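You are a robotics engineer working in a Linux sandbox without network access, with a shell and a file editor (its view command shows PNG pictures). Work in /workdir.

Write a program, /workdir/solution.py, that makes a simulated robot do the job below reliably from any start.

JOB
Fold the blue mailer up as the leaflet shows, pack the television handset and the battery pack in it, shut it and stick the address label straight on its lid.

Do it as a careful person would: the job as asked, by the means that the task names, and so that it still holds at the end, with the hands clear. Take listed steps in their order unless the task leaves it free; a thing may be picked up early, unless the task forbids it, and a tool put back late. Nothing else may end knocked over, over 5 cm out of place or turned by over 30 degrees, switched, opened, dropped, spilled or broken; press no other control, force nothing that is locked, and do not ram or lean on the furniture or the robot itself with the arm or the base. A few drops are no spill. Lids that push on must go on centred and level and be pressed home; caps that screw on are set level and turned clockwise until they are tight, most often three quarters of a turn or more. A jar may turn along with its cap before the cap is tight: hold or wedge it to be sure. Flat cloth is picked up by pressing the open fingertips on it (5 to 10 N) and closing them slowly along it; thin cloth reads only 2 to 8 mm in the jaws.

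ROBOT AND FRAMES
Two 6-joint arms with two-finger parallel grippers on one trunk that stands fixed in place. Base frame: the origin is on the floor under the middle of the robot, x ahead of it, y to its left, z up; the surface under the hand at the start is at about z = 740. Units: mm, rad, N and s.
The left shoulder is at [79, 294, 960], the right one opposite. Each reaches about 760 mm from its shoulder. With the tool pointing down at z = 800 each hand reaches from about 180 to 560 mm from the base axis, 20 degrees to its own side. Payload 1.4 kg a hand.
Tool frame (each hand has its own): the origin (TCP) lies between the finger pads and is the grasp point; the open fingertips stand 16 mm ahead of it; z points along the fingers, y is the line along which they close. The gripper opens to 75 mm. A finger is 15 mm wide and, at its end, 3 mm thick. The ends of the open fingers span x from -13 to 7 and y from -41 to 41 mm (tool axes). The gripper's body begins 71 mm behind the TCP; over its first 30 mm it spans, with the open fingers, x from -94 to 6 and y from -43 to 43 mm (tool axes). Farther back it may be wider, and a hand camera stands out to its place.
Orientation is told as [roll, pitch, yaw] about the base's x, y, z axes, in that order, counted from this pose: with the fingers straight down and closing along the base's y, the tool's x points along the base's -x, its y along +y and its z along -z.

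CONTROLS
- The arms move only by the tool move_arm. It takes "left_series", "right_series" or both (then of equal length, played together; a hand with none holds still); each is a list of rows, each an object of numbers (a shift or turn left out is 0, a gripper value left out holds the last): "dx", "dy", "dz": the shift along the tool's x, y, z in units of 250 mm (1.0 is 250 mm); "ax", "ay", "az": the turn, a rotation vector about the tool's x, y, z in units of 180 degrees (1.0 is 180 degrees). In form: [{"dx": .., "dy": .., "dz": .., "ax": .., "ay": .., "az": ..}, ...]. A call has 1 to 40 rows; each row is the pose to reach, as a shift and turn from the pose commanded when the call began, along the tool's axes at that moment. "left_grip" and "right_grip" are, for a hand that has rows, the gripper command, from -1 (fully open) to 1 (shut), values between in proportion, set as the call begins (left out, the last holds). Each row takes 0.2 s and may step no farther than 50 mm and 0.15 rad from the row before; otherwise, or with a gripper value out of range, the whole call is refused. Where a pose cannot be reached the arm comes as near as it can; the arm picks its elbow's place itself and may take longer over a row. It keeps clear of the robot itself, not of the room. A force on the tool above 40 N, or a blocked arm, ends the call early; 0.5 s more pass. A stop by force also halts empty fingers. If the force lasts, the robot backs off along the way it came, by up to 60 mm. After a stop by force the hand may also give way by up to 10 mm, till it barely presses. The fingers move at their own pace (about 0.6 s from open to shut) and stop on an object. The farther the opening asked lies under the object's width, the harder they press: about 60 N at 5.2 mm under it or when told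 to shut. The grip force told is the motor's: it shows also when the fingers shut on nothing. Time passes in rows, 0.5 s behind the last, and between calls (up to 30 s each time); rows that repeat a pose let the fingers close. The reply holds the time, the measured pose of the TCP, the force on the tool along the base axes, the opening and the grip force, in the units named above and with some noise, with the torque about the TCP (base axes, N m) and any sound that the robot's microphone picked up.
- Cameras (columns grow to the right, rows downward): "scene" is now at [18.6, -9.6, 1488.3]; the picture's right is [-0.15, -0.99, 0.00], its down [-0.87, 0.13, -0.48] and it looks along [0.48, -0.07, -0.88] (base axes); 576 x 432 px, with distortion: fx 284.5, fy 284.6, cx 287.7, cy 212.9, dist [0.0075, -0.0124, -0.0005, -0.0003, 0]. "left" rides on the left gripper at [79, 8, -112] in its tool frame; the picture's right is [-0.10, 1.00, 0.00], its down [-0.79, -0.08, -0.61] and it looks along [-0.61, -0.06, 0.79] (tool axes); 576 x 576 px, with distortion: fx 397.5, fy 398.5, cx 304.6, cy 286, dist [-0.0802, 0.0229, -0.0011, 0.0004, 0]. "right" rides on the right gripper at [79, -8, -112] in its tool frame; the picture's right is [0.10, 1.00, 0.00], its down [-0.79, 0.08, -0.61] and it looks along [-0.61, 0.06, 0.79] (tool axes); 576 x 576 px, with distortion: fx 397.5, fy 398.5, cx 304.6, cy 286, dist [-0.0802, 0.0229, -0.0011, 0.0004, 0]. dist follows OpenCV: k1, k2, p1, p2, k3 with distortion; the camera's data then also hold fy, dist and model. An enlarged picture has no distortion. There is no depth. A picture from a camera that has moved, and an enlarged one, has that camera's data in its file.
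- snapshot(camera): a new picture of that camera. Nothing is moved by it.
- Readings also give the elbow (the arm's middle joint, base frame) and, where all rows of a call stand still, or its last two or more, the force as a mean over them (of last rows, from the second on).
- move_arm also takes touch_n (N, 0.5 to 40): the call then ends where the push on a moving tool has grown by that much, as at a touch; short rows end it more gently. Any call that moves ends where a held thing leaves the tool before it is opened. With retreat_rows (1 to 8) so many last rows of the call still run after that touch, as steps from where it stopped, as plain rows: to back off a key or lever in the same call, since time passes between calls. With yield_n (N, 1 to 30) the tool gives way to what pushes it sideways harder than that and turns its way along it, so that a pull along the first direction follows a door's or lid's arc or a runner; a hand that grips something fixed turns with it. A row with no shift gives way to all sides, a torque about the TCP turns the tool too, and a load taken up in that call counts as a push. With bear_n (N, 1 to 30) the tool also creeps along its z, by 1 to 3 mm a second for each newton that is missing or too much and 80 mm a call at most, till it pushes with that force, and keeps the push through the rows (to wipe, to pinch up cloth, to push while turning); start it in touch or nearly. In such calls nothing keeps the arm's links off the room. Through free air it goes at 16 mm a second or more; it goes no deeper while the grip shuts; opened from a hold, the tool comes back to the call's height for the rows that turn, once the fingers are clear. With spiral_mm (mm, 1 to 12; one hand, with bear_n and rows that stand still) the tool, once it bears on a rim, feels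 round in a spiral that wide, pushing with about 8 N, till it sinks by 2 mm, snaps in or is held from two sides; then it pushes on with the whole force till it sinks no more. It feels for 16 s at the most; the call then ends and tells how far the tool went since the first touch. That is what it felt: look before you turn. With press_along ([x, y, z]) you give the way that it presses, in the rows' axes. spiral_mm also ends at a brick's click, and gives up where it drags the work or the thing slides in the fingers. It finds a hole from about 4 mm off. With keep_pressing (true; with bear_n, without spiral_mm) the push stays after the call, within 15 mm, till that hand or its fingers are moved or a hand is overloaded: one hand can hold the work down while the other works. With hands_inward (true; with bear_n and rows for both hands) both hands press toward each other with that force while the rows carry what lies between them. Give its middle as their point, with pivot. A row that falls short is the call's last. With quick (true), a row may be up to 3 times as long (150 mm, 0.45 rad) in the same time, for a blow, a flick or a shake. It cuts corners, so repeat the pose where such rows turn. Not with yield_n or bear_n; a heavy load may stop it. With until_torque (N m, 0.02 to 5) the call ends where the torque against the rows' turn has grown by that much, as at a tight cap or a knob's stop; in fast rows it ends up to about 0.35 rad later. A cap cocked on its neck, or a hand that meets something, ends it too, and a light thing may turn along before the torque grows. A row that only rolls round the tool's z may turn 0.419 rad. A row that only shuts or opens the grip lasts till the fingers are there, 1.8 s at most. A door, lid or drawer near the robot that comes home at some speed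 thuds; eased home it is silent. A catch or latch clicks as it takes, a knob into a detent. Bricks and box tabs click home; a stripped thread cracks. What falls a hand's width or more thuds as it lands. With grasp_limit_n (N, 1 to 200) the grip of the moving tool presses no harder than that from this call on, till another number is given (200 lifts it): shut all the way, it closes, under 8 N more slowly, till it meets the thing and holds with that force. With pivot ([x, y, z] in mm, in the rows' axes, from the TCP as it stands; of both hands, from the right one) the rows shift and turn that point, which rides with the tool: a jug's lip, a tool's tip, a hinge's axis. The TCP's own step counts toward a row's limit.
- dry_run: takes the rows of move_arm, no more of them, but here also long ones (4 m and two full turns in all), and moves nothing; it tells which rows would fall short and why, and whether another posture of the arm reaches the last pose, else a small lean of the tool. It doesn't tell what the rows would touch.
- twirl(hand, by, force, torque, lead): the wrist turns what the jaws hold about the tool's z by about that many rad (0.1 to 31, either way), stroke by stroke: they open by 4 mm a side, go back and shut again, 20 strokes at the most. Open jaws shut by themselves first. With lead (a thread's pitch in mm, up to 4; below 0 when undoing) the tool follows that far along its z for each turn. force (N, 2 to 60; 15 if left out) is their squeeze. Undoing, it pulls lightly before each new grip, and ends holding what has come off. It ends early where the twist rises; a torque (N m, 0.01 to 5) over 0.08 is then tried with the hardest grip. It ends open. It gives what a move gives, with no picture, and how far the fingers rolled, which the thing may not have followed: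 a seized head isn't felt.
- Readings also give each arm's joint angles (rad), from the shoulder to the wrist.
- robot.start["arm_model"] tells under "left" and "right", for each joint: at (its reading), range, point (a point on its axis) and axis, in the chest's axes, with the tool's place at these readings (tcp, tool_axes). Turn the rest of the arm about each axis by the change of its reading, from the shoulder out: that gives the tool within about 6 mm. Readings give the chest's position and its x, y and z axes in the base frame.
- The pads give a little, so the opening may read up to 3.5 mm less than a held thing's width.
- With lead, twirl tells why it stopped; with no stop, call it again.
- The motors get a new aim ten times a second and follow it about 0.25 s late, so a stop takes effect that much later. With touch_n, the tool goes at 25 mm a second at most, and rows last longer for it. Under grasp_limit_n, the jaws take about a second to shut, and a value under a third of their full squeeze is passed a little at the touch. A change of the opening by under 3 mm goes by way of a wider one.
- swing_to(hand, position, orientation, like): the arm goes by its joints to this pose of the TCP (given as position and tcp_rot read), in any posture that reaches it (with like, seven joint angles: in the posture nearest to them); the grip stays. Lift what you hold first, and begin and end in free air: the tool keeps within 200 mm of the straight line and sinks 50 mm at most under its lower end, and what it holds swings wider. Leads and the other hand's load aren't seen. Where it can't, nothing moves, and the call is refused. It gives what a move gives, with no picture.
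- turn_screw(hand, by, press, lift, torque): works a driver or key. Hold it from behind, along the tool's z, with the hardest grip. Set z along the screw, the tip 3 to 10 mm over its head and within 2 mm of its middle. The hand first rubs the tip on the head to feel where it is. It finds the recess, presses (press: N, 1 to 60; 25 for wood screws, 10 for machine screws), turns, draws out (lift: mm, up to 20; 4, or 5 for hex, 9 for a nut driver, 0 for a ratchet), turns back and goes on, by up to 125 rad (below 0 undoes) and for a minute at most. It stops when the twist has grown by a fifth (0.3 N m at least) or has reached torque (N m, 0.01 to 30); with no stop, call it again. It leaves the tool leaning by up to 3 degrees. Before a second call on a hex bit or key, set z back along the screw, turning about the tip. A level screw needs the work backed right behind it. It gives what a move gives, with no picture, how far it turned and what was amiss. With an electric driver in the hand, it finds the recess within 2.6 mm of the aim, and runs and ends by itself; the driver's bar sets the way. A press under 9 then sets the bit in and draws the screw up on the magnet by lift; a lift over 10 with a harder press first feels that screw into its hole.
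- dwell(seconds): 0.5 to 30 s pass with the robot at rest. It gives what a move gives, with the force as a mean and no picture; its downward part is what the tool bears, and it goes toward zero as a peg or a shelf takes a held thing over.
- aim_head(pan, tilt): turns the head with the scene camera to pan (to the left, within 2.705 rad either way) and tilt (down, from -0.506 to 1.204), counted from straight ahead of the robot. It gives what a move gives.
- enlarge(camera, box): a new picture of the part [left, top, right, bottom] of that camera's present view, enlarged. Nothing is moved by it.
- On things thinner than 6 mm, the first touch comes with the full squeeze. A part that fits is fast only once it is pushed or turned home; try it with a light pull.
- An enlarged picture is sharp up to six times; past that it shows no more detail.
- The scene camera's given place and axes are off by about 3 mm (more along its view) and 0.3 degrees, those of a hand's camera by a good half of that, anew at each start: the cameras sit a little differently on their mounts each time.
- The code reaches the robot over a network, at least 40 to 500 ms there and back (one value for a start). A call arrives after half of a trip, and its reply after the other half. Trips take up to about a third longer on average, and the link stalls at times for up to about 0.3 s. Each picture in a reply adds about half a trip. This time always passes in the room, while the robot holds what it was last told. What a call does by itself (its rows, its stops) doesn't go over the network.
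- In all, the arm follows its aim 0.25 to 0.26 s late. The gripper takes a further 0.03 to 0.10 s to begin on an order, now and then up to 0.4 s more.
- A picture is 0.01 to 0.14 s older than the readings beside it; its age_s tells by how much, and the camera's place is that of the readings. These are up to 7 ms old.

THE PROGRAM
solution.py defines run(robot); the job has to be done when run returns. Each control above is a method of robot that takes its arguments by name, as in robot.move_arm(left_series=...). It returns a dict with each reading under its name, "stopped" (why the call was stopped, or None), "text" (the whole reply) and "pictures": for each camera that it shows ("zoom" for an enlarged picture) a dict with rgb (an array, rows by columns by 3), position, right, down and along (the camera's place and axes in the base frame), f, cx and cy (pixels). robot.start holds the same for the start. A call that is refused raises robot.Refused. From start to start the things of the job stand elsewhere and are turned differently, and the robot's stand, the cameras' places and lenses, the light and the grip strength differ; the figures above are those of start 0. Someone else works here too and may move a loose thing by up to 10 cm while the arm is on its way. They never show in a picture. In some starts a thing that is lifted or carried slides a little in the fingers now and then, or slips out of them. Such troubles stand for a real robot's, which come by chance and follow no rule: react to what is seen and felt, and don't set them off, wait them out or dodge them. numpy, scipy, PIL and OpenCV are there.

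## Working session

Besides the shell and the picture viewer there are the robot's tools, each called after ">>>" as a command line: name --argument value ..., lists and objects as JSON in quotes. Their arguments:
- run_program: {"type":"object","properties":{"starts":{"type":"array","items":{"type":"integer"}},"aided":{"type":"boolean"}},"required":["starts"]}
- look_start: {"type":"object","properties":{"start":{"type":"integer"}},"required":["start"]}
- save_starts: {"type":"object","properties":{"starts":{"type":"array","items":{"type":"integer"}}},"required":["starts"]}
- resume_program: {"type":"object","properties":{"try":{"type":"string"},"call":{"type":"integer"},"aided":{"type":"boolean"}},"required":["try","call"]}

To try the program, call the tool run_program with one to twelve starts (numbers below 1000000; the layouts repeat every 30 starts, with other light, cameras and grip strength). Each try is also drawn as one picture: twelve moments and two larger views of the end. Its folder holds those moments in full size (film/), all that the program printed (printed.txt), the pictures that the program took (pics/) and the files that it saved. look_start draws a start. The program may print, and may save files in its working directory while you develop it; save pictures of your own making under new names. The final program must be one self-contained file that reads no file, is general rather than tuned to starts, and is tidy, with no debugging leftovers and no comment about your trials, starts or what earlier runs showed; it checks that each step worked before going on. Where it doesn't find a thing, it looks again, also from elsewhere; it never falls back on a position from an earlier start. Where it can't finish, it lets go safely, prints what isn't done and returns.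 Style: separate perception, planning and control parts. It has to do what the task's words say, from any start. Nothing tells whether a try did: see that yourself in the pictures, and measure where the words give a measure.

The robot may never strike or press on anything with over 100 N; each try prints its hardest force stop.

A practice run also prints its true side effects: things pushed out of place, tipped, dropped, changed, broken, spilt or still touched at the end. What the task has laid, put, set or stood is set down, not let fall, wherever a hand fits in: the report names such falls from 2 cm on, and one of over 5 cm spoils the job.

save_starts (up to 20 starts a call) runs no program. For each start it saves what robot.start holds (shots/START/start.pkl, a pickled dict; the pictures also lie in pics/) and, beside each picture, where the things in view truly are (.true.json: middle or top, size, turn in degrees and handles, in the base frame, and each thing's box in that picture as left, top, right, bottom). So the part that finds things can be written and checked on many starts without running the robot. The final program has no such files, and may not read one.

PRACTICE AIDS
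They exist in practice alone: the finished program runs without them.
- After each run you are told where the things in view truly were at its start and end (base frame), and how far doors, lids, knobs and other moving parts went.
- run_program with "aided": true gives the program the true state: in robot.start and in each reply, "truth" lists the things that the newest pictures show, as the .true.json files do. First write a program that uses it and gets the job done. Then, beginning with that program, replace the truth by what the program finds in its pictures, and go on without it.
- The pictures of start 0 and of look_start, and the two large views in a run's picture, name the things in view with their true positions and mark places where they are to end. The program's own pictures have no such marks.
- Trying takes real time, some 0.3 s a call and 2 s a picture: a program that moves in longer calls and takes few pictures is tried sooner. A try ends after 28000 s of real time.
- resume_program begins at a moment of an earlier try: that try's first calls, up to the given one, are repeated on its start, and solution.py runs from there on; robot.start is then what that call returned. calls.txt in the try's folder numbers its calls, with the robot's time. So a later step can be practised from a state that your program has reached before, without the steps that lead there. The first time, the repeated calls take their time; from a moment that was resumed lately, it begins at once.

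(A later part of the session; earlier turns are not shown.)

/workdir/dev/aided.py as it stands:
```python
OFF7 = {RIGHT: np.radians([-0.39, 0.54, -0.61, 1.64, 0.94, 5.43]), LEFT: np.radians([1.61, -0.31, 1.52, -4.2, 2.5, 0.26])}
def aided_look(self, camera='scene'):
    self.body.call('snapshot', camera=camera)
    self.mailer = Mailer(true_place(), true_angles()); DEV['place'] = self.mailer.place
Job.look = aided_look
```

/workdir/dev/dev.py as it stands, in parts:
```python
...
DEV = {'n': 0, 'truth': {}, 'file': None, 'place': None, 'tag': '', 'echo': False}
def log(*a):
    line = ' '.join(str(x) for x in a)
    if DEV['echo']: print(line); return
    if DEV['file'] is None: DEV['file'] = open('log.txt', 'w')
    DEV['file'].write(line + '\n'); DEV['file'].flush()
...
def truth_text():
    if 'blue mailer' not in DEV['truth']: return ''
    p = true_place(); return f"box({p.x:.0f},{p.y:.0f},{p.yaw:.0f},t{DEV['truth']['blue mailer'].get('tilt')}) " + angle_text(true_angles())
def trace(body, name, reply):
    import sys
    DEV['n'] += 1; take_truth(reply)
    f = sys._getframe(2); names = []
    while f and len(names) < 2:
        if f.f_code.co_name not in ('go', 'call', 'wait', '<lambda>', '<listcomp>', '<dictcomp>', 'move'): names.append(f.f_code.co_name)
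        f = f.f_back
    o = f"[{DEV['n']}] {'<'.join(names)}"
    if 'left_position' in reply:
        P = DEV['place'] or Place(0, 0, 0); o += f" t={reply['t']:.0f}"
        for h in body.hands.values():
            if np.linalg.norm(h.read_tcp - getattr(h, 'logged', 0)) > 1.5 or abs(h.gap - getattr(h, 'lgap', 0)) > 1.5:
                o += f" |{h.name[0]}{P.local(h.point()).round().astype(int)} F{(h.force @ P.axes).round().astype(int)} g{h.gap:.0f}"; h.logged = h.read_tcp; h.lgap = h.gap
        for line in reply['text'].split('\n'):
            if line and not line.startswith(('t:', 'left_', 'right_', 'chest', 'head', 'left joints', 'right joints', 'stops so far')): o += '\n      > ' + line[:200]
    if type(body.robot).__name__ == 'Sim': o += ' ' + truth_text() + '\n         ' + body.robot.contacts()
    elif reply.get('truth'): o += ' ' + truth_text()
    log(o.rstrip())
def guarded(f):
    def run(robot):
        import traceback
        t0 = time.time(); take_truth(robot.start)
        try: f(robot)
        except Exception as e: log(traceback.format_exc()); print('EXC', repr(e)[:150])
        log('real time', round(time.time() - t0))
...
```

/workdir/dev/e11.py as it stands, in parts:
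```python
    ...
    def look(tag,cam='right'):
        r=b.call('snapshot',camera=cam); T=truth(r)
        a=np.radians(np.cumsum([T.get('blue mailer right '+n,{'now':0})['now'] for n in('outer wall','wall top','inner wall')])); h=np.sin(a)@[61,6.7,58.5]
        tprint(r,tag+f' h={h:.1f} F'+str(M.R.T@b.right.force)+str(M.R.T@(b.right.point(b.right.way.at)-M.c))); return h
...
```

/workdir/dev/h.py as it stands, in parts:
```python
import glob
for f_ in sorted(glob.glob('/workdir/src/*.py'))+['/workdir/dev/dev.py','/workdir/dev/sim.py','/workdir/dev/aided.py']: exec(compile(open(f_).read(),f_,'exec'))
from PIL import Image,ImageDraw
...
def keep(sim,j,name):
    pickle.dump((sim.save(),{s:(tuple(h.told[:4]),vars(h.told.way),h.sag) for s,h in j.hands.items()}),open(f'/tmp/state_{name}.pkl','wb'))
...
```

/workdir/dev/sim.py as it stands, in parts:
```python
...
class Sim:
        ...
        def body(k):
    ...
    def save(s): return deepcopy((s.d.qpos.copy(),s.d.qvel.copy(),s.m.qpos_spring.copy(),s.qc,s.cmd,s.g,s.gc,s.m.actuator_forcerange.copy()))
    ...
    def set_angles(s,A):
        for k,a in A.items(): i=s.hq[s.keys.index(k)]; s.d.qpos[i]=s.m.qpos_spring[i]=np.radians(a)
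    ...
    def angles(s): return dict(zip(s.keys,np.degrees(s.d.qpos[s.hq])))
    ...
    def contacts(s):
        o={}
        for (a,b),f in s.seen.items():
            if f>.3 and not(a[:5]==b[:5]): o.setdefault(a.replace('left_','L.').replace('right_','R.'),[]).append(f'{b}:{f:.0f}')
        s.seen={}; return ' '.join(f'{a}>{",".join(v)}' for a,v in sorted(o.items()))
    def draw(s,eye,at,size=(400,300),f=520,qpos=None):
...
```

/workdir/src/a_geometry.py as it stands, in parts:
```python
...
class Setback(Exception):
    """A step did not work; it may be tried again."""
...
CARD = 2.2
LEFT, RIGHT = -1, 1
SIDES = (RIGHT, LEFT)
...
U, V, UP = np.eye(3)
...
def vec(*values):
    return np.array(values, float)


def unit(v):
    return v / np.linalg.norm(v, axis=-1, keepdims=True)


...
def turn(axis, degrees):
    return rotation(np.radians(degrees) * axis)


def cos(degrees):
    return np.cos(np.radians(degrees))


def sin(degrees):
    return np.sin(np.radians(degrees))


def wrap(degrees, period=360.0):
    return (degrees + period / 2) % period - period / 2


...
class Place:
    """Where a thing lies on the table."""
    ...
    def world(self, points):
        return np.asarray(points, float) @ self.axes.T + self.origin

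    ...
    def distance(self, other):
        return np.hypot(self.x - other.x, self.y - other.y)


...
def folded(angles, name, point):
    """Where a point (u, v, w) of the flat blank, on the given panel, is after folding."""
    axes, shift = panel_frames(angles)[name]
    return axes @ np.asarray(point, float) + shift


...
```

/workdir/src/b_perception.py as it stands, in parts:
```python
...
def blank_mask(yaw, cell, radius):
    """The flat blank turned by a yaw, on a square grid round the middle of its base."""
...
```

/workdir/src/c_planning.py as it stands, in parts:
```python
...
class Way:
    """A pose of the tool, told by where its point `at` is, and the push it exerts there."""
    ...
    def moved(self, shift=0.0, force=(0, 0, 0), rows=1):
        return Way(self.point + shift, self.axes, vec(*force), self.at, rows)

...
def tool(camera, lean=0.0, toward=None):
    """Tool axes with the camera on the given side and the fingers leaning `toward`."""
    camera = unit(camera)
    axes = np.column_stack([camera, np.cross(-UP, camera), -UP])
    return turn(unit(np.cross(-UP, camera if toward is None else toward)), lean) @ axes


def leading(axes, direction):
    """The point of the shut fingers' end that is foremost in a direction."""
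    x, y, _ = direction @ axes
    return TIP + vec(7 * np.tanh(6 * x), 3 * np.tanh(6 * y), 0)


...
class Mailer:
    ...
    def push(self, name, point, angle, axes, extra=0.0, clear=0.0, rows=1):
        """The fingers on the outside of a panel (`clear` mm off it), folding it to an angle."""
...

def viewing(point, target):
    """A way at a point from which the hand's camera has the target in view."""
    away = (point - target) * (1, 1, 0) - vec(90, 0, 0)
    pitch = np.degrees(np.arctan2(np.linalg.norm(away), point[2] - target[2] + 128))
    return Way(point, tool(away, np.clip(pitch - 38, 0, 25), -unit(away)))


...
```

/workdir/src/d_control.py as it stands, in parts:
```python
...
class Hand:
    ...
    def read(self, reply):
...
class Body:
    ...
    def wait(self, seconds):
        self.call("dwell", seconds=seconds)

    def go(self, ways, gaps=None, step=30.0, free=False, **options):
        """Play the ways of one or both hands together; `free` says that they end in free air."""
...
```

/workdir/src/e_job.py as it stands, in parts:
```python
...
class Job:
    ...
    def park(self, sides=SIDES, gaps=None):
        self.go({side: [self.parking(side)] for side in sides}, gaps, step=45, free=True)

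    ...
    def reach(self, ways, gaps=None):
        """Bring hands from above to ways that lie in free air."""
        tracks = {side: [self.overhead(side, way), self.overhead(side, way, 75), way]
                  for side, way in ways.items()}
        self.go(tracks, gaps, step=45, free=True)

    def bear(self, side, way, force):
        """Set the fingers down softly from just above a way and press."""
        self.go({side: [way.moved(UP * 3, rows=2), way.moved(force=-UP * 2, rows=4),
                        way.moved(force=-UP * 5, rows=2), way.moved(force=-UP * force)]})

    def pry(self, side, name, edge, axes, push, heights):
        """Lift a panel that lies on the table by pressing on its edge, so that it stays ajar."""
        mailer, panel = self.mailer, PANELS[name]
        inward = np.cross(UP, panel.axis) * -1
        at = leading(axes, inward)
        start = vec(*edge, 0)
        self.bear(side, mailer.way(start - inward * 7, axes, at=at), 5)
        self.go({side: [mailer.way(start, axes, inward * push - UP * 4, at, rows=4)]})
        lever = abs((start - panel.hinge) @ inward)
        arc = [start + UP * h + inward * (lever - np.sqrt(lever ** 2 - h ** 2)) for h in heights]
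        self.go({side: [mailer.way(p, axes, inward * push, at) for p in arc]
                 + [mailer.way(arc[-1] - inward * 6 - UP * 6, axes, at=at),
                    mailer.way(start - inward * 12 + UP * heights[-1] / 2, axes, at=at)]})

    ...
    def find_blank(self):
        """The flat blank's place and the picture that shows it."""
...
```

```bash
cd /workdir && python3 - <<'E'
s=open('src/c_planning.py').read()
s=s.replace('''def viewing(point, target):''','''def heading(degrees):
    return vec(cos(degrees), sin(degrees), 0)


def from_left(lean, roll):
    """Fingers leaning to the right, rolled so that their straight edge turns upward."""
    return turn(U, -roll) @ tool(-V, lean, U)


def behind_back_wall(mailer, angle, clear=0.0):
    """The left fingers on the back wall's corner, with the hand out of the wing's way."""
    u, lean, roll = (np.interp(angle, (27, 60, 90, 120, 140), values) for values in (
        (-91, -90, -86, -80, -76), (60, 54, 44, 36, 30), (5, 16, 18, 18, 14)))
    return mailer.push("back", (u, 108), angle, from_left(lean, roll), clear=clear)


def under_wing(mailer, angle, load=1.0):
    """The left fingers beneath the left wing, carrying the lid and the back wall."""
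    way = mailer.push("back", (-110, 167), angle, from_left(58 + angle / 14, -5))
    normal = mailer.place.axes @ turn(U, angle) @ UP
    return way.moved(normal * min(angle, 9 + angle / 4) * load, way.force * load)


def route(start, goal, hindrance, low, cell):
    """Places through which the flat blank slides to a goal over the least hindrance."""
    radius, yaws = int(310 / cell), goal.yaw + np.arange(0, 360, 10.0)
    padded = np.pad(hindrance.astype(np.float32), radius)
    x, y = (low[i] + cell * np.arange(hindrance.shape[i]) for i in range(2))
    rows, columns = (x > 245) & (x < 485), (y > -205) & (y < 155)
    toll = 1 + np.array([cv2.matchTemplate(padded, cv2.dilate(
        blank_mask(yaw, cell, radius), np.ones((3, 3))).astype(np.float32), cv2.TM_CCORR
    )[rows][:, columns] for yaw in yaws]).clip(0)
    nodes = np.stack(np.meshgrid(yaws, x[rows], y[columns], indexing="ij"), -1).reshape(-1, 3)
    index = np.arange(toll.size).reshape(toll.shape)
    graph = sparse.csr_matrix((toll.size, toll.size))
    for step in list(np.ndindex(3, 3, 3))[:13]:
        step = np.array(step) - 1
        a, b = (grid[:, 1:-1, 1:-1].ravel() for grid in (index, np.roll(index, step, (0, 1, 2))))
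        cost = np.linalg.norm(step * (2.5, 1, 1)) * (toll.ravel()[a] + toll.ravel()[b])
        graph += sparse.csr_matrix((cost, (a, b)), graph.shape)
    inner = index[:, 1:-1, 1:-1].ravel()
    first, last = (inner[(np.abs(wrap(nodes[inner, 0] - p.yaw))
                          + np.abs(nodes[inner, 1:] - (p.x, p.y)).sum(1)).argmin()]
                   for p in (start, goal))
    toward, path = dijkstra(graph, False, last, True)[1], [first]
    while path[-1] != last:
        path.append(toward[path[-1]])
    places = [start] + [Place(*nodes[i, [1, 2, 0]]) for i in path[2:-1:2]] + [goal]
    turns = np.unwrap([place.yaw for place in places], period=360)
    return [replace(place, yaw=yaw) for place, yaw in zip(places, turns)]


def drag_points(path):
    """Two points of the blank that stay side by side and within reach along a path."""
    middle = Place(max(p.x for p in path), path[0].y, (path[0].yaw + path[-1].yaw) / 2)
    nearer = np.clip(middle.x - 420, 0, 35)
    return {side: middle.axes.T @ vec(-nearer, -88 * side, CARD) for side in SIDES}


def viewing(point, target):''')
open('src/c_planning.py','w').write(s)
open('src/f_walls.py','w').write('''
    # ---- sliding the blank ----

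    def slide(self, path, points):
        """Press both hands on the card and take it through the places of a path."""
        tracks = {}
        for side, point in points.items():
            away = unit((path[0].world(point) - self.hands[side].arm.points[0]) * (1, 1, 0))
            axes = tool(-U, 12, away)
            spots = [place.world(point) for place in path]
            drags = [5 * step / max(np.linalg.norm(step), 8) for step in np.diff(spots, axis=0)]
            tracks[side] = [Way(spot, axes, drag - 11 * UP)
                            for spot, drag in zip(spots, [np.zeros(3)] + drags)]
        self.reach({side: track[0].moved(UP * 14) for side, track in tracks.items()},
                   dict.fromkeys(SIDES, 0))
        self.bear({side: track[0] for side, track in tracks.items()}, 11)
        self.go({side: track[1:] + [track[-1].moved(force=-8 * UP, rows=2), track[-1].moved(UP * 6),
                                    track[-1].moved(UP * 60)]
                 for side, track in tracks.items()}, step=18)

    def square_up(self, goal, hindrance):
        """Slide and turn the flat blank to the place where it is folded."""
        for _ in range(8):
            place = self.mailer.place
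            if place.distance(goal) < 12 and abs(wrap(place.yaw - goal.yaw)) < 4:
                return
            path = route(place, goal, *hindrance)
            beyond = [abs(p.yaw - place.yaw) > 52 for p in path] + [True]
            path = path[:beyond.index(True)]
            self.slide(path, drag_points(path))
            self.park()
            self.find_blank()
        raise Setback("the blank does not follow the hands")

    # ---- the back wall ----

    def open_wing(self):
        mailer = self.mailer
        holder = mailer.way((50, 150, CARD), tool(-V, 22, unit(V - U)))
        axes = turn(V, -12) @ tool(-V, 18, V)
        self.reach({RIGHT: holder.moved(UP * 14), LEFT: mailer.way((-146, 174, 14), axes)},
                   dict.fromkeys(SIDES, 0))
        self.bear({RIGHT: holder}, 15)
        self.pry(LEFT, ("wing", LEFT), (-138.5, 174), axes, 6, (6, 14, 23, 32, 38))
        self.lift_off(SIDES)

    def lift_by_wing(self):
        mailer = self.mailer
        holder = mailer.way((0, -25, CARD), tool(U, 20, heading(135)))
        axes = from_left(58, -5)
        low = leading(axes, -UP)
        self.reach({RIGHT: holder.moved(UP * 14), LEFT: mailer.way((-152, 168, 12), axes, at=low)})
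        self.bear({RIGHT: holder}, 20)
        self.go({LEFT: [mailer.way((-148, 168, 0), axes, -UP, low, rows=3),
                        mailer.way((-112, 168, 0), axes, U, low)]}, step=9)
        self.go({LEFT: [under_wing(mailer, angle) for angle in (15, 35, 58)]}, step=20)
        self.body.wait(4)
        self.go({LEFT: [under_wing(mailer, angle, 0) for angle in (40, 16)]
                 + [mailer.way((-165, 160, 30), axes)]}, step=20)

    def fold_back_wall(self, holder, held_to, angle):
        """Push the back wall over; beyond `held_to` the push itself holds the base down."""
        mailer = self.mailer
        rest = mailer.angles["back"]
        start = behind_back_wall(mailer, max(rest - 14, 12), clear=1)
        outside = start.moved(-start.axes @ UP * 25 - mailer.place.axes @ U * 40)
        self.reach({RIGHT: holder.moved(UP * 14), LEFT: outside})
        self.bear({RIGHT: holder}, 22)
        self.go({LEFT: [start]}, step=12)
        self.go({LEFT: [behind_back_wall(mailer, a) for a in between(rest, held_to)]}, step=12)
        if angle > held_to:
            self.go({LEFT: [pressing_down(self.hands[LEFT].way)]})
            out = -holder.axes @ UP
            self.go({RIGHT: [holder.moved(out * 8), holder.moved(out * 25 + mailer.place.axes @ U * 60),
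                             holder.moved(out * 30 + mailer.place.axes @ U * 250)]})
            self.go({LEFT: [pressing_down(behind_back_wall(mailer, a))
                            for a in between(held_to, angle)]}, step=8)
            self.body.wait(12)
        back = [behind_back_wall(mailer, a, clear=2) for a in between(angle, 0.5 * angle)]
        self.go({LEFT: back + [back[-1].moved(mailer.place.axes @ vec(-80, 0, 15))]}, step=15)
''')
s=open('src/e_job.py').read()
s=s.replace('''    def bear(self, side, way, force):
        """Set the fingers down softly from just above a way and press."""
        self.go({side: [way.moved(UP * 3, rows=2), way.moved(force=-UP * 2, rows=4),
                        way.moved(force=-UP * 5, rows=2), way.moved(force=-UP * force)]})
''','''    def bear(self, ways, force):
        """Set the fingers down softly from just above their ways and press."""
        self.go({side: [way.moved(UP * 3, rows=2), way.moved(force=-UP * 2, rows=4),
                        way.moved(force=-UP * 5, rows=2), way.moved(force=-UP * force)]
                 for side, way in ways.items()})

    def lift_off(self, sides, height=50.0):
        self.go({side: [self.hands[side].way.moved(UP * 4, rows=2),
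                        self.hands[side].way.moved(UP * height)] for side in sides})
''').replace('self.bear(side, mailer.way(start - inward * 7, axes, at=at), 5)','self.bear({side: mailer.way(start - inward * 7, axes, at=at)}, 5)')
open('src/e_job.py','w').write(s)
s=open('src/c_planning.py').read()
s=s.replace('''def from_left(lean''','''def between(first, last, step=14.0):
    """Even steps after the first value, up to the last."""
    return np.linspace(first, last, int(np.ceil(abs(last - first) / step)) + 1)[1:]


def pressing_down(way):
    """The same push with more of it downward, so that the card does not slide away."""
    return way.moved(force=way.force - UP * 5)


def from_left(lean''')
open('src/c_planning.py','w').write(s)
E
cat > /tmp/t1.py <<'E'
exec(open('/workdir/dev/h.py').read())
sim=Sim(Place(360,-10,-60),[]); sim.rec=True
j=Job(sim); j.park(gaps={1:0,-1:0}); j.look()
j.find_blank=j.look
j.square_up(Place(305,20,-90),(np.zeros((76,136)),(100,-680),10.))
j.open_wing(); j.look(); j.lift_by_wing(); j.look()
j.fold_back_wall(j.mailer.way((0,-25,CARD),tool(U,20,heading(135))),100,100); j.look(); j.lift_off(SIDES); j.park()
keep(sim,j,'b')
p=j.mailer.place
j.slide([p,Place(385,p.y,-90)],{s:vec(75*s,-25,CARD) for s in SIDES}); j.park(); j.look()
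j.fold_back_wall(j.mailer.way((5,-30,CARD),tool(U,41,V)),123,142); j.park(); j.look()
keep(sim,j,'c')
E
time python3 /tmp/t1.py
```

```text
Traceback (most recent call last):
  File "/tmp/t1.py", line 1, in <module>
    exec(open('/workdir/dev/h.py').read())
    ~~~~^^^^^^^^^^^^^^^^^^^^^^^^^^^^^^^^^^
  File "<string>", line 2, in <module>
  File "/workdir/src/f_walls.py", line 4
    def slide(self, path, points):
IndentationError: unexpected indent

real	0m1.593s
user	0m1.253s
sys	0m0.256s
```

```bash
cd /workdir && python3 - <<'E'
s=open('dev/h.py').read()
s=s.replace("for f_ in sorted(glob.glob('/workdir/src/*.py'))+['/workdir/dev/dev.py',","open('/tmp/all.py','w').write(''.join(open(f).read() for f in sorted(glob.glob('/workdir/src/*.py'))))\nfor f_ in ['/tmp/all.py','/workdir/dev/dev.py',")
open('dev/h.py','w').write(s)
E
time python3 /tmp/t1.py
```

```text
[1] park<<module> t=2 |r[ 250 -331  245] F[ 1  1 -4] g-0 |l[250 330 245] F[7 0 4] g-0 box(360,-10,-60,t0)
[2] aided_look<<module> box(360,-10,-60,t0)
[3] reach<slide t=5 |r[ 83 -27  12] F[1 2 2] g-0 |l[-88  20  13] F[1 1 2] g-0 box(360,-10,-60,t0)
[4] bear<slide t=8 |r[ 84 -23   4] F[ 0  2 14] g-0 |l[-85  22   3] F[ 1  1 15] g-0 box(360,-10,-60,t0) 
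         L.f+0>base0:12 L.f-0>base0:2 R.f-0>base0:13
[5] slide<square_up t=12 |r[  9 -91  66] F[ 1 -1 -3] g-0 |l[-112   31   66] F[-1  0 -3] g-0 box(317,13,-78,t0) 
         L.f+0>base0:14,base2:9 L.f-0>base0:21 R.f-0>base0:41,front:7
[6] park<square_up t=14 |r[ 223 -255  247] F[-5 -4 -4] g-0 |l[-350   76  248] F[ 1  0 -3] g-0 box(317,13,-78,t0)
[7] aided_look<square_up box(317,13,-78,t0)
[8] reach<slide t=17 |r[ 88 -13  13] F[0 2 2] g-0 |l[-89   6  13] F[1 2 2] g-0 box(317,13,-78,t0)
[9] bear<slide t=20 |r[ 87 -10   4] F[ 0  1 15] g-0 |l[-88   9   3] F[ 1  1 15] g-0 box(317,13,-78,t0) 
         L.f+0>base0:10 L.f-0>base0:5 R.f-0>base0:13
[10] slide<square_up t=23 |r[ 74 -34  66] F[ 2 -1 -3] g-0 |l[-90  19  66] F[ 0 -2 -3] g-0 box(313,17,-82,t0) 
         L.f+0>base0:10,base2:1 L.f-0>base0:19 R.f-0>base0:14
[11] park<square_up t=25 |r[ 321 -139  247] F[-3 -6 -4] g-0 |l[-325    3  247] F[ 1  0 -3] g-0 box(313,17,-82,t0)
[12] aided_look<square_up box(313,17,-82,t0)
[13] reach<slide t=28 |r[ 88 -10  14] F[0 2 2] g-0 |l[-89   3  13] F[0 2 2] g-0 box(313,17,-82,t0)
[14] bear<slide t=31 |r[87 -7  4] F[-1  1 15] g-0 |l[-88   5   3] F[ 1  1 16] g-0 box(313,17,-82,t0) 
         L.f+0>base0:11 L.f-0>base0:4 R.f-0>base0:13
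[15] slide<square_up t=34 |r[ 82 -21  66] F[ 1  0 -3] g-0 |l[-87  14  66] F[ 0 -2 -3] g-0 box(311,19,-83,t0) 
         L.f+0>base0:11,base2:1 L.f-0>base0:4 R.f-0>base0:18
[16] park<square_up t=36 |r[ 336 -111  248] F[-3 -5 -4] g-0 |l[-319  -16  247] F[ 1  0 -3] g-0 box(311,19,-83,t0)
[17] aided_look<square_up box(311,19,-83,t0)
[18] reach<slide t=40 |r[89 -9 13] F[0 2 2] g-0 |l[-89   2  14] F[0 2 2] g-0 box(311,19,-83,t0)
[19] bear<slide t=42 |r[87 -6  3] F[-1  1 15] g-0 |l[-88   4   3] F[ 1  1 15] g-0 box(311,19,-83,t0) 
         L.f+0>base0:11 L.f-0>base0:4 R.f-0>base0:13
[20] slide<square_up t=45 |r[ 84 -17  66] F[ 2  0 -3] g-0 |l[-86  13  66] F[ 0 -2 -3] g-0 box(310,19,-84,t0) 
         L.f+0>base0:11 L.f-0>base0:3 R.f-0>base0:24
[21] park<square_up t=48 |r[ 339 -102  247] F[-2 -4 -4] g-0 |l[-317  -22  247] F[ 1  0 -3] g-0 box(310,19,-84,t0)
[22] aided_look<square_up box(310,19,-84,t0)
[23] reach<slide t=50 |r[89 -9 13] F[0 2 2] g-0 |l[-89   2  14] F[0 2 2] g-0 box(310,19,-84,t0)
[24] bear<slide t=53 |r[88 -6  3] F[-1  1 15] g-0 |l[-88   4   3] F[ 1  1 15] g-0 box(310,19,-84,t0) 
         L.f+0>base0:12 L.f-0>base0:3 R.f-0>base0:14
[25] slide<square_up t=56 |r[ 85 -15  66] F[ 2  0 -3] g-0 |l[-86  12  66] F[ 0 -2 -3] g-0 box(309,19,-84,t0) 
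         L.f+0>base0:12,base2:2 L.f-0>base0:4 R.f-0>base0:15
[26] park<square_up t=58 |r[341 -97 247] F[-2 -4 -4] g-0 |l[-316  -25  247] F[ 1  0 -3] g-0 box(309,19,-84,t0)
[27] aided_look<square_up box(309,19,-84,t0)
[28] reach<slide t=61 |r[89 -8 13] F[0 2 2] g-0 |l[-89   1  14] F[0 2 2] g-0 box(309,19,-84,t0)
[29] bear<slide t=64 |r[88 -5  3] F[-1  1 15] g-0 |l[-88   3   3] F[ 0  1 15] g-0 box(309,19,-84,t0) 
         L.f+0>base0:12 L.f-0>base0:3 R.f-0>base0:14
[30] slide<square_up t=67 |r[ 86 -13  66] F[ 2  0 -3] g-0 |l[-86  12  66] F[ 0 -2 -3] g-0 box(309,20,-85,t0) 
         L.f+0>base0:12 L.f-0>base0:3 R.f-0>base0:14
[31] park<square_up t=69 |r[343 -93 247] F[-2 -4 -4] g-0 |l[-315  -28  247] F[ 1  0 -3] g-0 box(309,20,-85,t0)
[32] aided_look<square_up box(309,20,-85,t0)
[33] reach<slide t=72 |r[89 -8 13] F[0 2 2] g-0 |l[-89   1  14] F[0 2 2] g-0 box(309,20,-85,t0)
[34] bear<slide t=75 |r[88 -5  3] F[-1  1 15] g-0 |l[-88   3   3] F[ 0  1 15] g-0 box(309,20,-85,t0) 
         L.f+0>base0:12 L.f-0>base0:3 R.f-0>base0:14
[35] slide<square_up t=78 |r[ 86 -12  66] F[ 2  0 -3] g-0 |l[-86  11  66] F[ 0 -2 -3] g-0 box(309,20,-85,t0) 
         L.f+0>base0:12 L.f-0>base0:3 R.f-0>base0:15
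[36] park<square_up t=80 |r[343 -92 247] F[-2 -4 -4] g-0 |l[-315  -28  247] F[ 1  0 -3] g-0 box(309,20,-85,t0)
[37] aided_look<square_up box(309,20,-85,t0)
[38] reach<slide t=83 |r[89 -8 13] F[0 2 2] g-0 |l[-89   1  14] F[0 2 2] g-0 box(309,20,-85,t0)
[39] bear<slide t=86 |r[88 -5  3] F[-1  1 15] g-0 |l[-88   3   3] F[ 0  1 15] g-0 box(309,20,-85,t0) 
         L.f+0>base0:12 L.f-0>base0:2 R.f-0>base0:14
[40] slide<square_up t=88 |r[ 87 -11  66] F[ 2  0 -3] g-0 |l[-86  11  66] F[ 0 -1 -3] g-0 box(308,20,-85,t0) 
         L.f+0>base0:12 L.f-0>base0:3 R.f-0>base0:14
[41] park<square_up t=91 |r[344 -89 247] F[-2 -4 -4] g-0 |l[-315  -29  247] F[ 1  0 -3] g-0 box(308,20,-85,t0)
[42] aided_look<square_up box(308,20,-85,t0)Traceback (most recent call last):
  File "/tmp/t1.py", line 5, in <module>
    j.square_up(Place(305,20,-90),(np.zeros((76,136)),(100,-680),10.))
    ~~~~~~~~~~~^^^^^^^^^^^^^^^^^^^^^^^^^^^^^^^^^^^^^^^^^^^^^^^^^^^^^^^
  File "/tmp/all.py", line 1077, in square_up
    raise Setback("the blank does not follow the hands")
Setback: the blank does not follow the hands

real	0m32.807s
user	0m32.698s
sys	0m0.235s
```

```bash
cd /workdir && python3 - <<'E'
s=open('src/f_walls.py').read()
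old=s[s.index("        self.go({side: track[1:] + [track[-1].moved(force=-8"):s.index("    def square_up")]
s=s.replace(old,'''        self.go({side: track[1:] for side, track in tracks.items()}, step=18)
        for _ in range(3):
            lags = {side: (track[-1].point - self.hands[side].point()) * (1, 1, 0)
                    for side, track in tracks.items()}
            if max(map(np.linalg.norm, lags.values())) < 4:
                break
            self.go({side: [self.hands[side].way.moved(lag, self.hands[side].way.force, rows=2)]
                     for side, lag in lags.items()})
        self.lift_off(SIDES)

''').replace("drags = [5 * step","drags = [6 * step").replace("drag - 11 * UP","drag - 10 * UP").replace("for side, track in tracks.items()}, 11)","for side, track in tracks.items()}, 10)")
open('src/f_walls.py','w').write(s)
s=open('src/e_job.py').read()
old=s[s.index("    def lift_off"):s.index("    def pry")]
s=s.replace(old,'''    def lift_off(self, sides, height=50.0):
        """Take the load off the fingers where they stand, and raise them."""
        tracks = {}
        for side in sides:
            way = self.hands[side].way
            way = replace(way, point=self.hands[side].point(way.at))
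            tracks[side] = [way.moved(force=UP * way.force[2] / 2), way.moved(UP * 4, rows=2),
                            way.moved(UP * height)]
        self.go(tracks)

''')
open('src/e_job.py','w').write(s)
s=open('src/c_planning.py').read()
old=s[s.index("    return {side: middle.axes.T @ vec(-nearer"):s.index("def viewing")]
s=s.replace(old,'''    inside = cv2.erode(blank_mask(0, 1.0, 300), np.ones((27, 27)))
    points = {}
    for side in SIDES:
        trials = [middle.axes.T @ vec(-nearer, -y * side, CARD) for y in range(135, 60, -5)]
        points[side] = next((p for p in trials if inside[int(p[0]) + 300, int(p[1]) + 300]),
                            trials[-1])
    return points


''')
open('src/c_planning.py','w').write(s)
s=open('dev/dev.py').read()
s=s.replace("    log(o.rstrip())","    if not (DEV.get('quiet') and any(q in names[0] for q in DEV['quiet'])): log(o.rstrip())")
s=s.replace("o += ' ' + truth_text() + '\\n         ' + body.robot.contacts()","o += ' ' + truth_text() + '   ' + body.robot.contacts()")
open('dev/dev.py','w').write(s)
E
echo "DEV['quiet']=('park','aided_look','reach','bear')" >> dev/h.py
sed -i 's/{s:vec(75\*s,-25,CARD)/{s:vec(130*s,-10,CARD)/' /tmp/t1.py
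time python3 /tmp/t1.py 2>&1 | tail -40
```

```text
[5] slide<square_up t=10 |r[  37 -131    3] F[ 2 11  7] g-0 |l[-151   64    3] F[ 7 10  8] g-0 box(304,16,-89,t0)    L.f+0>outerL:20 R.cam>plate:9 R.f-0>outerR:23
[6] slide<square_up t=12 |l[-152   62    3] F[-2  4 10] g-0 box(304,16,-89,t0)    L.f+0>outerL:14 R.cam>plate:9 R.f-0>outerR:14
[7] slide<square_up t=13 |r[  37 -133    3] F[-1 -3 13] g-0 |l[-153   60    3] F[-5  2 14] g-0 box(304,16,-89,t0)    L.f+0>outerL:13 R.cam>plate:9 R.f-0>outerR:15
[8] slide<square_up t=14 box(303,16,-89,t0)    L.f+0>outerL:14 R.cam>plate:13 R.f-0>outerR:16
[9] lift_off<slide t=16 |r[  54 -100   58] F[  3   4 -10] g-0 |l[-150   61   57] F[ 0 -2 -3] g-0 box(305,16,-88,t0)    L.f+0>outerL:13 R.cam>plate:38 R.f-0>outerR:14
[15] pry<open_wing t=29 |l[-142  174    3] F[-9 -8  7] g-0 box(305,16,-88,t0)    L.f+0>table:17 L.f-0>wingL:9 R.f-0>lid:19
[16] pry<open_wing t=32 |l[-157  177   19] F[0 2 2] g-0 box(305,16,-88,t0) Lw=24   L.f+0>table:6 L.f-0>wingL:6 R.f-0>lid:18
[17] lift_off<open_wing t=34 |r[ 47 154  64] F[ 2 -2 -2] g-0 |l[-156  182   77] F[ 1 -2 -2] g-0 box(305,16,-88,t0) Lw=24   R.f-0>lid:17
[21] lift_by_wing<<module> t=44 |l[-111  173    6] F[-4  9 -3] g-0 box(305,16,-88,t0) Lw=34   L.f-1>wingL:2 R.f+0>base0:22
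[22] lift_by_wing<<module> t=46 |l[-115  102  104] F[-2  9 -4] g-0 box(305,16,-88,t0) B=51 L=11 Lw=44   L.f-0>wingL:3 L.f-1>wingL:2 R.f+0>base0:23
[23] lift_by_wing<<module> t=50 box(305,16,-88,t0) B=51 L=12 Lw=45   L.f-0>wingL:3 R.f+0>base0:23
[24] lift_by_wing<<module> t=53 |l[-169  163   33] F[ 4 -9  3] g-0 box(305,16,-88,t0) B=21 L=-2 Lw=24   L.f-0>wingL:3 L.f-1>wingL:3 R.f+0>base0:23
[28] fold_back_wall<<module> t=61 |l[-92 115  11] F[-2  8 -3] g-0 box(293,2,-86,t0) B=21 L=-2 Lw=24   R.f+0>base0:24
[29] fold_back_wall<<module> t=64 |l[-88  39  63] F[-4 13  2] g-0 box(293,1,-86,t0) B=84 L=3 Lbe=3 Lw=44   L.f+0>back_earL:5 L.f-0>wingL:8 L.f-1>wingL:1 R.f+0>base0:25
[30] fold_back_wall<<module> t=67 |l[-175  100   54] F[ 4 -9  3] g-0 box(293,1,-86,t0) B=39 Lw=24   L.body>wingL:2 L.f+0>back_earL:6 L.f-0>wingL:5 L.f-1>wingL:1 L.f-2>wingL:1 R.f+0>base0:25
[32] lift_off<<module> t=70 |r[-19  -9  62] F[ 1 -1 -2] g-0 |l[-185  123  109] F[ 2 -3 -2] g-0 box(293,1,-86,t0) B=39 Lw=24   R.f+0>base0:24
[36] slide<<module> t=81 |r[133  80   4] F[  1 -11  10] g-0 |l[-147    6    3] F[ -3 -17  27] g-0 box(352,6,-77,t0) B=39 Lw=24 Lt=3   L.cam>plate:73 L.f+0>outerL:43 L.f-0>outerL:13 R.f-0>outerR:27
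[37] slide<<module> t=83 |r[144 104   5] F[-2  6  1] g-0 |l[-138   81    3] F[ -6 -19  25] g-0 box(401,-3,-86,t0) B=39 Lw=24 Lt=2   L.f+0>outerL:28 L.f-0>outerL:24 R.f-0>outerR:13
[38] slide<<module> t=84 |r[136  78   5] F[-1  7 -1] g-0 |l[-132  101    3] F[ -9 -19  25] g-0 box(407,-9,-90,t0) B=39 Lw=24 Lt=2   L.f+0>outerL:19 L.f-0>outerL:25 R.f-0>outerR:3
[39] slide<<module> t=85 |r[136  74   5] F[-1  8 -1] g-0 |l[-131  104    3] F[-2 -2 22] g-0 box(407,-9,-91,t0) B=39 Lw=24 Lt=2   L.f+0>outerL:11 L.f-0>outerL:20 R.f-0>outerR:2
[40] lift_off<slide t=88 |r[134  78  60] F[ 0 -2 -2] g-0 |l[-134   98   39] F[ 0 -2 -2] g-0 box(408,-9,-91,t0) B=39 Lw=24   L.f+0>outerL:14 L.f-0>outerL:20 R.f-0>outerR:4
[45] fold_back_wall<<module> t=100 |l[-90 108  16] F[-3 19 -4] g-0 box(408,-9,-91,t0) B=38 L=-2 Lw=25   L.body>wingL:0 R.f+0>base0:23
[46] fold_back_wall<<module> t=103 |l[-97   4  34] F[-4 10  3] g-0 box(407,-9,-91,t0) B=48 L=14 Lbe=88 Lw=78   L.body>wingL:14 L.f-0>back_earL:14 R.f+0>base0:27
[47] fold_back_wall<<module> t=104 |l[-108   -3   17] F[-4  5  4] g-0 box(407,-10,-91,t0) B=45 L=4 Lbe=69 Lw=57   L.body>wingL:6 L.f-0>back_earL:3 L.f-1>back_earL:3 R.f+0>base0:23
[48] fold_back_wall<<module> t=108 |r[255 -48  26] F[-4  3 -7] g-0 |l[-97  -6  13] F[0 4 2] g-0 box(398,-34,-91,t0) B=39 Lbe=49 Lw=38   L.body>wingL:4 L.f-1>back_earL:4 L.f-2>back_earL:2 R.f+0>base0:23
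[49] fold_back_wall<<module> t=110 |l[-97 -16   6] F[ 0 14  4] g-0 box(397,-35,-91,t0) B=39 Lbe=50 Lw=39   L.f+0>outerL:26 L.f-2>back_earL:1
[50] fold_back_wall<<module> t=122 |l[-95 -18   6] F[ 1 10  4] g-0 box(397,-35,-91,t0) B=40 Lbe=52 Lw=40   L.f+0>outerL:6 L.f-2>back_earL:1
LIMIT left [484.5 158.1 806.1] 0.0 [ 0.1 82.1 28.4 87.5 40.5 -1.1]
[51] fold_back_wall<<module> t=125 |l[-171   83   60] F[  8 -43   1] g-0 box(413,-36,-99,t0) B=39 Lbe=45 Lw=38   L.f+0>outerL:5,back_earL:1 L.f-2>back_earL:2
real	0m36.593s
user	0m36.498s
sys	0m0.173s
```

```bash
cd /workdir && python3 - <<'E'
s=open('src/c_planning.py').read()
old=s[s.index("    u, lean, roll = (np.interp(angle, (27"):s.index("def under_wing")]
s=s.replace(old,'''    lean, roll = (np.interp(angle, (20, 45, 60, 90, 120, 140), values) for values in (
        (68, 69, 66, 55, 42, 32), (0, 5, 11, 15, 15, 12)))
    return mailer.push("back", (-72, 54 + np.interp(angle, (20, 90), (76, 64))), angle,
                       from_left(lean, roll), clear=clear)


''').replace("The left fingers on the back wall's corner,","The left fingers behind the back wall's upper crease,")
open('src/c_planning.py','w').write(s)
s=open('src/f_walls.py').read()
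s=s.replace('''            away = unit((path[0].world(point) - self.hands[side].arm.points[0]) * (1, 1, 0))
            axes = tool(-U, 12, away)
            spots = [place.world(point) for place in path]
''','''            spots = [place.world(point) for place in path]
            far = np.interp(max(spot[0] for spot in spots), (330, 450), (0, 1))
            axes = tool(-side * V, 16 + 8 * far, unit(side * V + far * U))
''')
s=s.replace('''        start = behind_back_wall(mailer, max(rest - 14, 12), clear=1)
        outside = start.moved(-start.axes @ UP * 25 - mailer.place.axes @ U * 40)
''','''        start = behind_back_wall(mailer, rest, clear=min(9, 0.3 * rest))
        outside = start.moved(mailer.place.axes @ vec(-75, 0, 6))
''')
s=s.replace('''                 + [mailer.way((-165, 160, 30), axes)]}, step=20)
''','''                 + [mailer.way((-165, 160, 30), axes)]}, step=20)
        self.lift_off(SIDES)
''')
open('src/f_walls.py','w').write(s)
E
time python3 /tmp/t1.py 2>&1 | tail -40 | cut -c1-250
```

```text
[5] slide<square_up t=12 |r[  39 -126    5] F[ 2 11  8] g-0 |l[-150   66    4] F[ 7 10  8] g-0 box(310,18,-87,t0)    L.f+0>outerL:10 L.f-0>outerL:19 R.f+0>outerR:24
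[6] lift_off<slide t=14 |r[  38 -122   58] F[ 2  0 -4] g-0 |l[-146   68   58] F[ 0 -2 -3] g-0 box(310,18,-87,t0)    L.f+0>outerL:1 L.f-0>outerL:12 R.f+0>outerR:13
[12] pry<open_wing t=28 |l[-141  174    3] F[-9 -8  7] g-0 box(310,17,-87,t0)    L.f+0>table:9 L.f-0>wingL:10 R.f-0>lid:19
[13] pry<open_wing t=31 |l[-157  178   19] F[0 2 2] g-0 box(310,17,-87,t0) Lw=25   L.f+0>table:5 L.f-0>wingL:6 R.f-0>lid:18
[14] lift_off<open_wing t=33 |r[ 47 154  64] F[ 2 -2 -2] g-0 |l[-156  183   77] F[ 1 -2 -2] g-0 box(310,17,-87,t0) Lw=25   R.f-0>lid:17
[18] lift_by_wing<<module> t=43 |l[-111  173    6] F[-4  9 -3] g-0 box(310,17,-87,t0) Lw=34   L.f-1>wingL:2 R.f+0>base0:22
[19] lift_by_wing<<module> t=45 |l[-115  102  105] F[-2  9 -4] g-0 box(310,17,-87,t0) B=51 L=11 Lw=44   L.f-0>wingL:4 L.f-1>wingL:2 R.f+0>base0:23
[20] lift_by_wing<<module> t=49 box(310,17,-87,t0) B=51 L=12 Lw=46   L.f-0>wingL:3 R.f+0>base0:23
[21] lift_by_wing<<module> t=52 |l[-169  163   33] F[ 3 -9  2] g-0 box(310,17,-87,t0) B=21 L=-2 Lw=25   L.f-0>wingL:3 L.f-1>wingL:3 R.f+0>base0:23
[22] lift_off<lift_by_wing t=54 |r[ -4 -22  62] F[ 1 -1 -2] g-0 |l[-170  167   90] F[ 2 -3 -1] g-0 box(309,17,-87,t0) B=21 L=-2 Lw=25   R.f+0>base0:22
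[26] fold_back_wall<<module> t=62 |l[-77 135  19] F[-5  7 -4] g-0 box(310,17,-87,t0) B=22 L=-3 Lw=35   L.f-2>wingL:3 R.f+0>base0:24
[27] fold_back_wall<<module> t=65 |l[-89  88  54] F[-9 18 -2] g-0 box(309,16,-87,t0) B=63 L=-25 Lw=54   L.body>wingL:8 L.f+0>back:24 L.f-0>wingL:17 L.f-2>wingL:2 L.f-3>wingL:2 R.f+0>base0:27
[28] fold_back_wall<<module> t=68 |l[-156  111   67] F[ 5 -9  3] g-0 box(309,16,-87,t0) B=26 L=-2 Lw=25   L.body>wingL:5 L.f+0>back:12 L.f-0>wingL:7 L.f-1>wingL:1 L.f-2>wingL:1 R.f+0>base0:29
[30] lift_off<<module> t=71 |r[ -5 -21  62] F[ 1 -1 -2] g-0 |l[-159  114  122] F[ 3 -3 -2] g-0 box(309,15,-87,t0) B=26 L=-2 Lw=25   R.f+0>base0:25
[34] slide<<module> t=84 |r[133  75   5] F[ 2 -9  9] g-0 |l[-128   77    4] F[ -2 -10  12] g-0 box(390,16,-88,t0) B=26 L=-2 Lw=25   L.f+0>outerL:37 L.f-0>outerL:24 R.f+0>outerR:17 R.f-0>outerR:32
[35] slide<<module> t=85 |r[134  78   5] F[-2  7 -1] g-0 |l[-125   94    5] F[2 6 1] g-0 box(395,16,-89,t0) B=26 L=-2 Lw=25   L.f-0>outerL:12 R.f+0>outerR:7
[36] slide<<module> t=86 |r[134  59   5] F[-2  7 -2] g-0 |l[-127   77    5] F[ 2  7 -2] g-0 box(387,16,-89,t0) B=26 L=-2 Lw=25   L.f-0>outerL:3 R.f+0>outerR:5
[37] slide<<module> t=87 |l[-127   73    5] F[ 2  7 -2] g-0 box(387,16,-89,t0) B=26 L=-2 Lw=25   L.f-0>outerL:2 R.f+0>outerR:1
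[38] lift_off<slide t=90 |r[132  63  60] F[-1 -2 -3] g-0 |l[-126   76   60] F[ 1 -2 -3] g-0 box(386,16,-89,t0) B=26 L=-2 Lw=25   L.f-0>outerL:5 R.f+0>outerR:5
[43] fold_back_wall<<module> t=103 |l[-76 132  22] F[-5 13 -4] g-0 box(386,16,-89,t0) B=26 L=-3 Lw=33   L.f-2>wingL:2 L.f-3>wingL:1 R.f+0>base0:23
[44] fold_back_wall<<module> t=107 |r[  6 -33   4] F[ 1 -2 25] g-0 |l[-91  84  53] F[-7 22  4] g-0 box(384,16,-88,t0) B=65 L=-25 Lw=73   L.body>wingL:11 L.f+0>back:11 L.f-0>wingL:12,back:6 L.f-1>wingL:2 L.f-2>wingL:3 L.f-3>wingL:2 R.f+0>base0:26
[45] fold_back_wall<<module> t=108 |l[-91  88  50] F[-6 21  8] g-0 box(384,16,-88,t0) B=60 L=-19 Lw=75   L.body>wingL:6 L.f+0>back:9 L.f-0>back:6 R.f+0>base0:24
[46] fold_back_wall<<module> t=112 |r[255 -48  27] F[-4  3 -7] g-0 |l[-87  -8  25] F[1 1 0] g-0 box(307,-51,-79,t0) B=28 L=-2 Lw=40   L.body>wingL:6 L.f+0>back:17 L.f-0>back:25 R.f+0>base0:24
[47] fold_back_wall<<module> t=114 |l[-91 -20  11] F[ 1 10  0] g-0 box(300,-57,-77,t12) B=28 L=4 Lbe=-4 Lw=48   L.body>wingL:1 L.f+0>back_earL:2 L.f-0>back_earL:2
[48] fold_back_wall<<module> t=126 |l[-93 -22   8] F[1 6 0] g-0 box(295,-58,-78,t0) B=28 L=-2 Lw=40   L.body>wingL:1 L.f-0>back_earL:2
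[49] fold_back_wall<<module> t=130 |l[-156   87   77] F[  5 -14   2] g-0 box(296,-58,-78,t0) B=28 L=-2 Lw=40
real	0m27.249s
user	0m26.958s
sys	0m0.289s
```

```bash
cd /workdir && cat > /tmp/t3.py <<'E'
exec(open('/workdir/dev/h.py').read())
sim=Sim(Place(310,17,-90),[]); sim.rec=True
j=Job(sim); j.park(gaps={1:0,-1:0}); sim.set_angles({'back':22,('wing',LEFT):22}); sim.run(.5,None); j.look()
j.fold_back_wall(j.mailer.way((0,-25,CARD),tool(U,20,heading(135))),100,100)
F=[x for x in sim.frames if x[1]==5]
ims=[]
P=sim.place()[0]
for eye in((-200,330,200),(-260,-120,260)):
  ims.append(np.hstack([sim.draw(P.world(eye),P.world((-100,110,55)),(380,300),620,F[i][2]) for i in(1,3,5,7)]))
Image.fromarray(np.vstack(ims)).save('/workdir/pics/s.png')
E
python3 /tmp/t3.py | cut -c1-250
```

```text
[5] fold_back_wall<<module> t=13 |l[-78 134  14] F[-6  8 -4] g-0 box(310,17,-90,t0) B=19 L=-3 Lw=34   L.f-2>wingL:4 R.f+0>base0:25
[6] fold_back_wall<<module> t=16 |l[-89  89  52] F[-8 18 -3] g-0 box(309,17,-90,t0) B=63 L=-25 Lw=56   L.body>wingL:9 L.f+0>back:13 L.f-0>wingL:13,back:4 L.f-2>wingL:3 L.f-3>wingL:4 R.f+0>base0:29
[7] fold_back_wall<<module> t=19 |l[-156  110   66] F[ 6 -9  3] g-0 box(309,16,-90,t0) B=26 L=-2 Lw=25   L.body>wingL:6 L.f+0>back:10 L.f-0>back:3,wingL:7 L.f-1>wingL:2 R.f+0>base0:30
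```

View /workdir/pics/s.png

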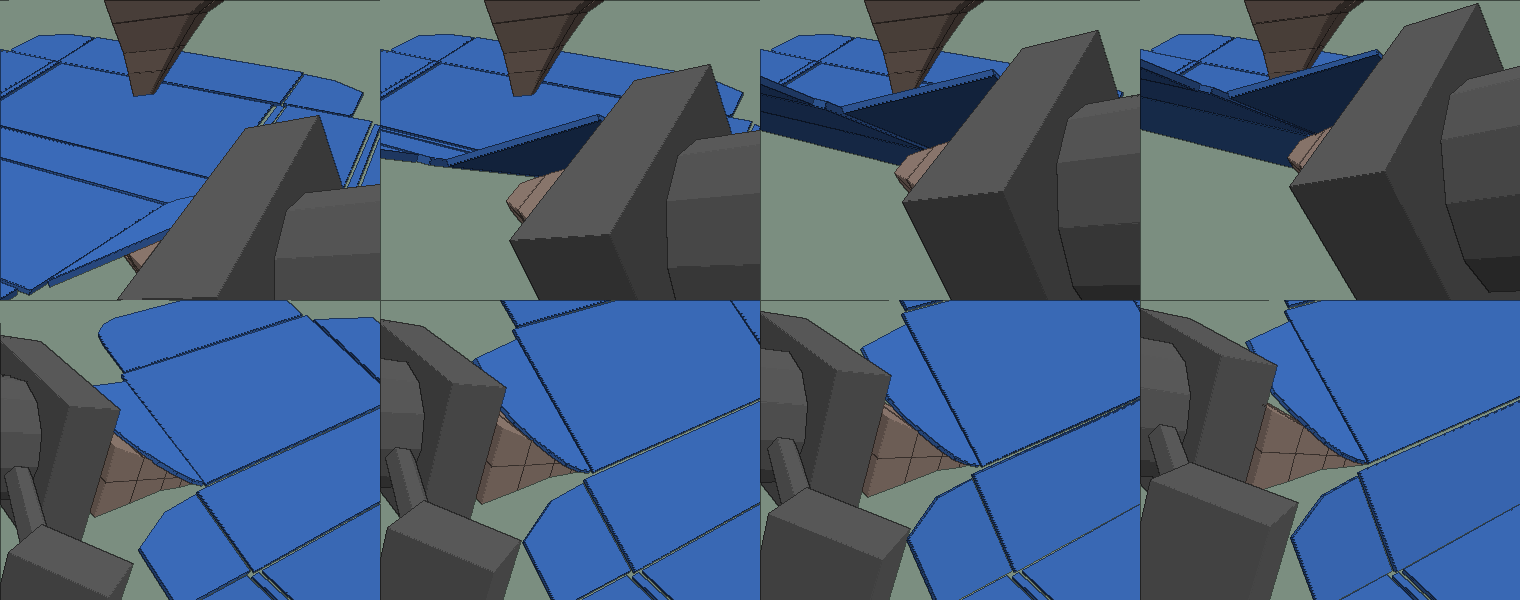

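```bash
cd /workdir && sed -i 's/return mailer.push("back", (-72, 54/return mailer.push("back", (DEV.get("u",-86), 54/' src/c_planning.py && cat > /tmp/t3.py <<'E'
exec(open('/workdir/dev/h.py').read())
import sys
DEV['quiet']+=('fold_back',)
for x,rest,H,a,b in((310,22,((0,-25,CARD),tool(U,20,heading(135))),105,105),(385,48,((5,-30,CARD),tool(U,41,V)),123,142))[int(sys.argv[1]):][:1]:
  for u in(-74,-80,-86,-92):
    DEV['u']=u
    sim=Sim(Place(x,17,-90),[]); j=Job(sim); j.park(gaps={1:0,-1:0}); sim.set_angles({'back':rest,('wing',LEFT):22}); sim.run(.5,None); j.look()
    j.fold_back_wall(j.mailer.way(*H),a,b); print(u,truth_text())
E
(python3 /tmp/t3.py 0 > /tmp/o0 & python3 /tmp/t3.py 1 > /tmp/o1; wait); cat /tmp/o0 /tmp/o1 | cut -c1-250
```

```text
-74 box(309,17,-90,t0) B=29 L=-2 Lw=27
-80 box(310,17,-90,t0) B=50 Lw=22
-86 box(310,17,-90,t0) B=50 Lw=22
-92 box(310,17,-90,t0) B=49 Lw=22
-74 box(354,-61,-86,t0) B=46 Lw=35
-80 box(319,-35,-70,t0) B=46 Lw=32
-86 box(360,6,-85,t0) B=84 Lw=22
-92 box(365,8,-85,t0) B=84 Lw=22
```

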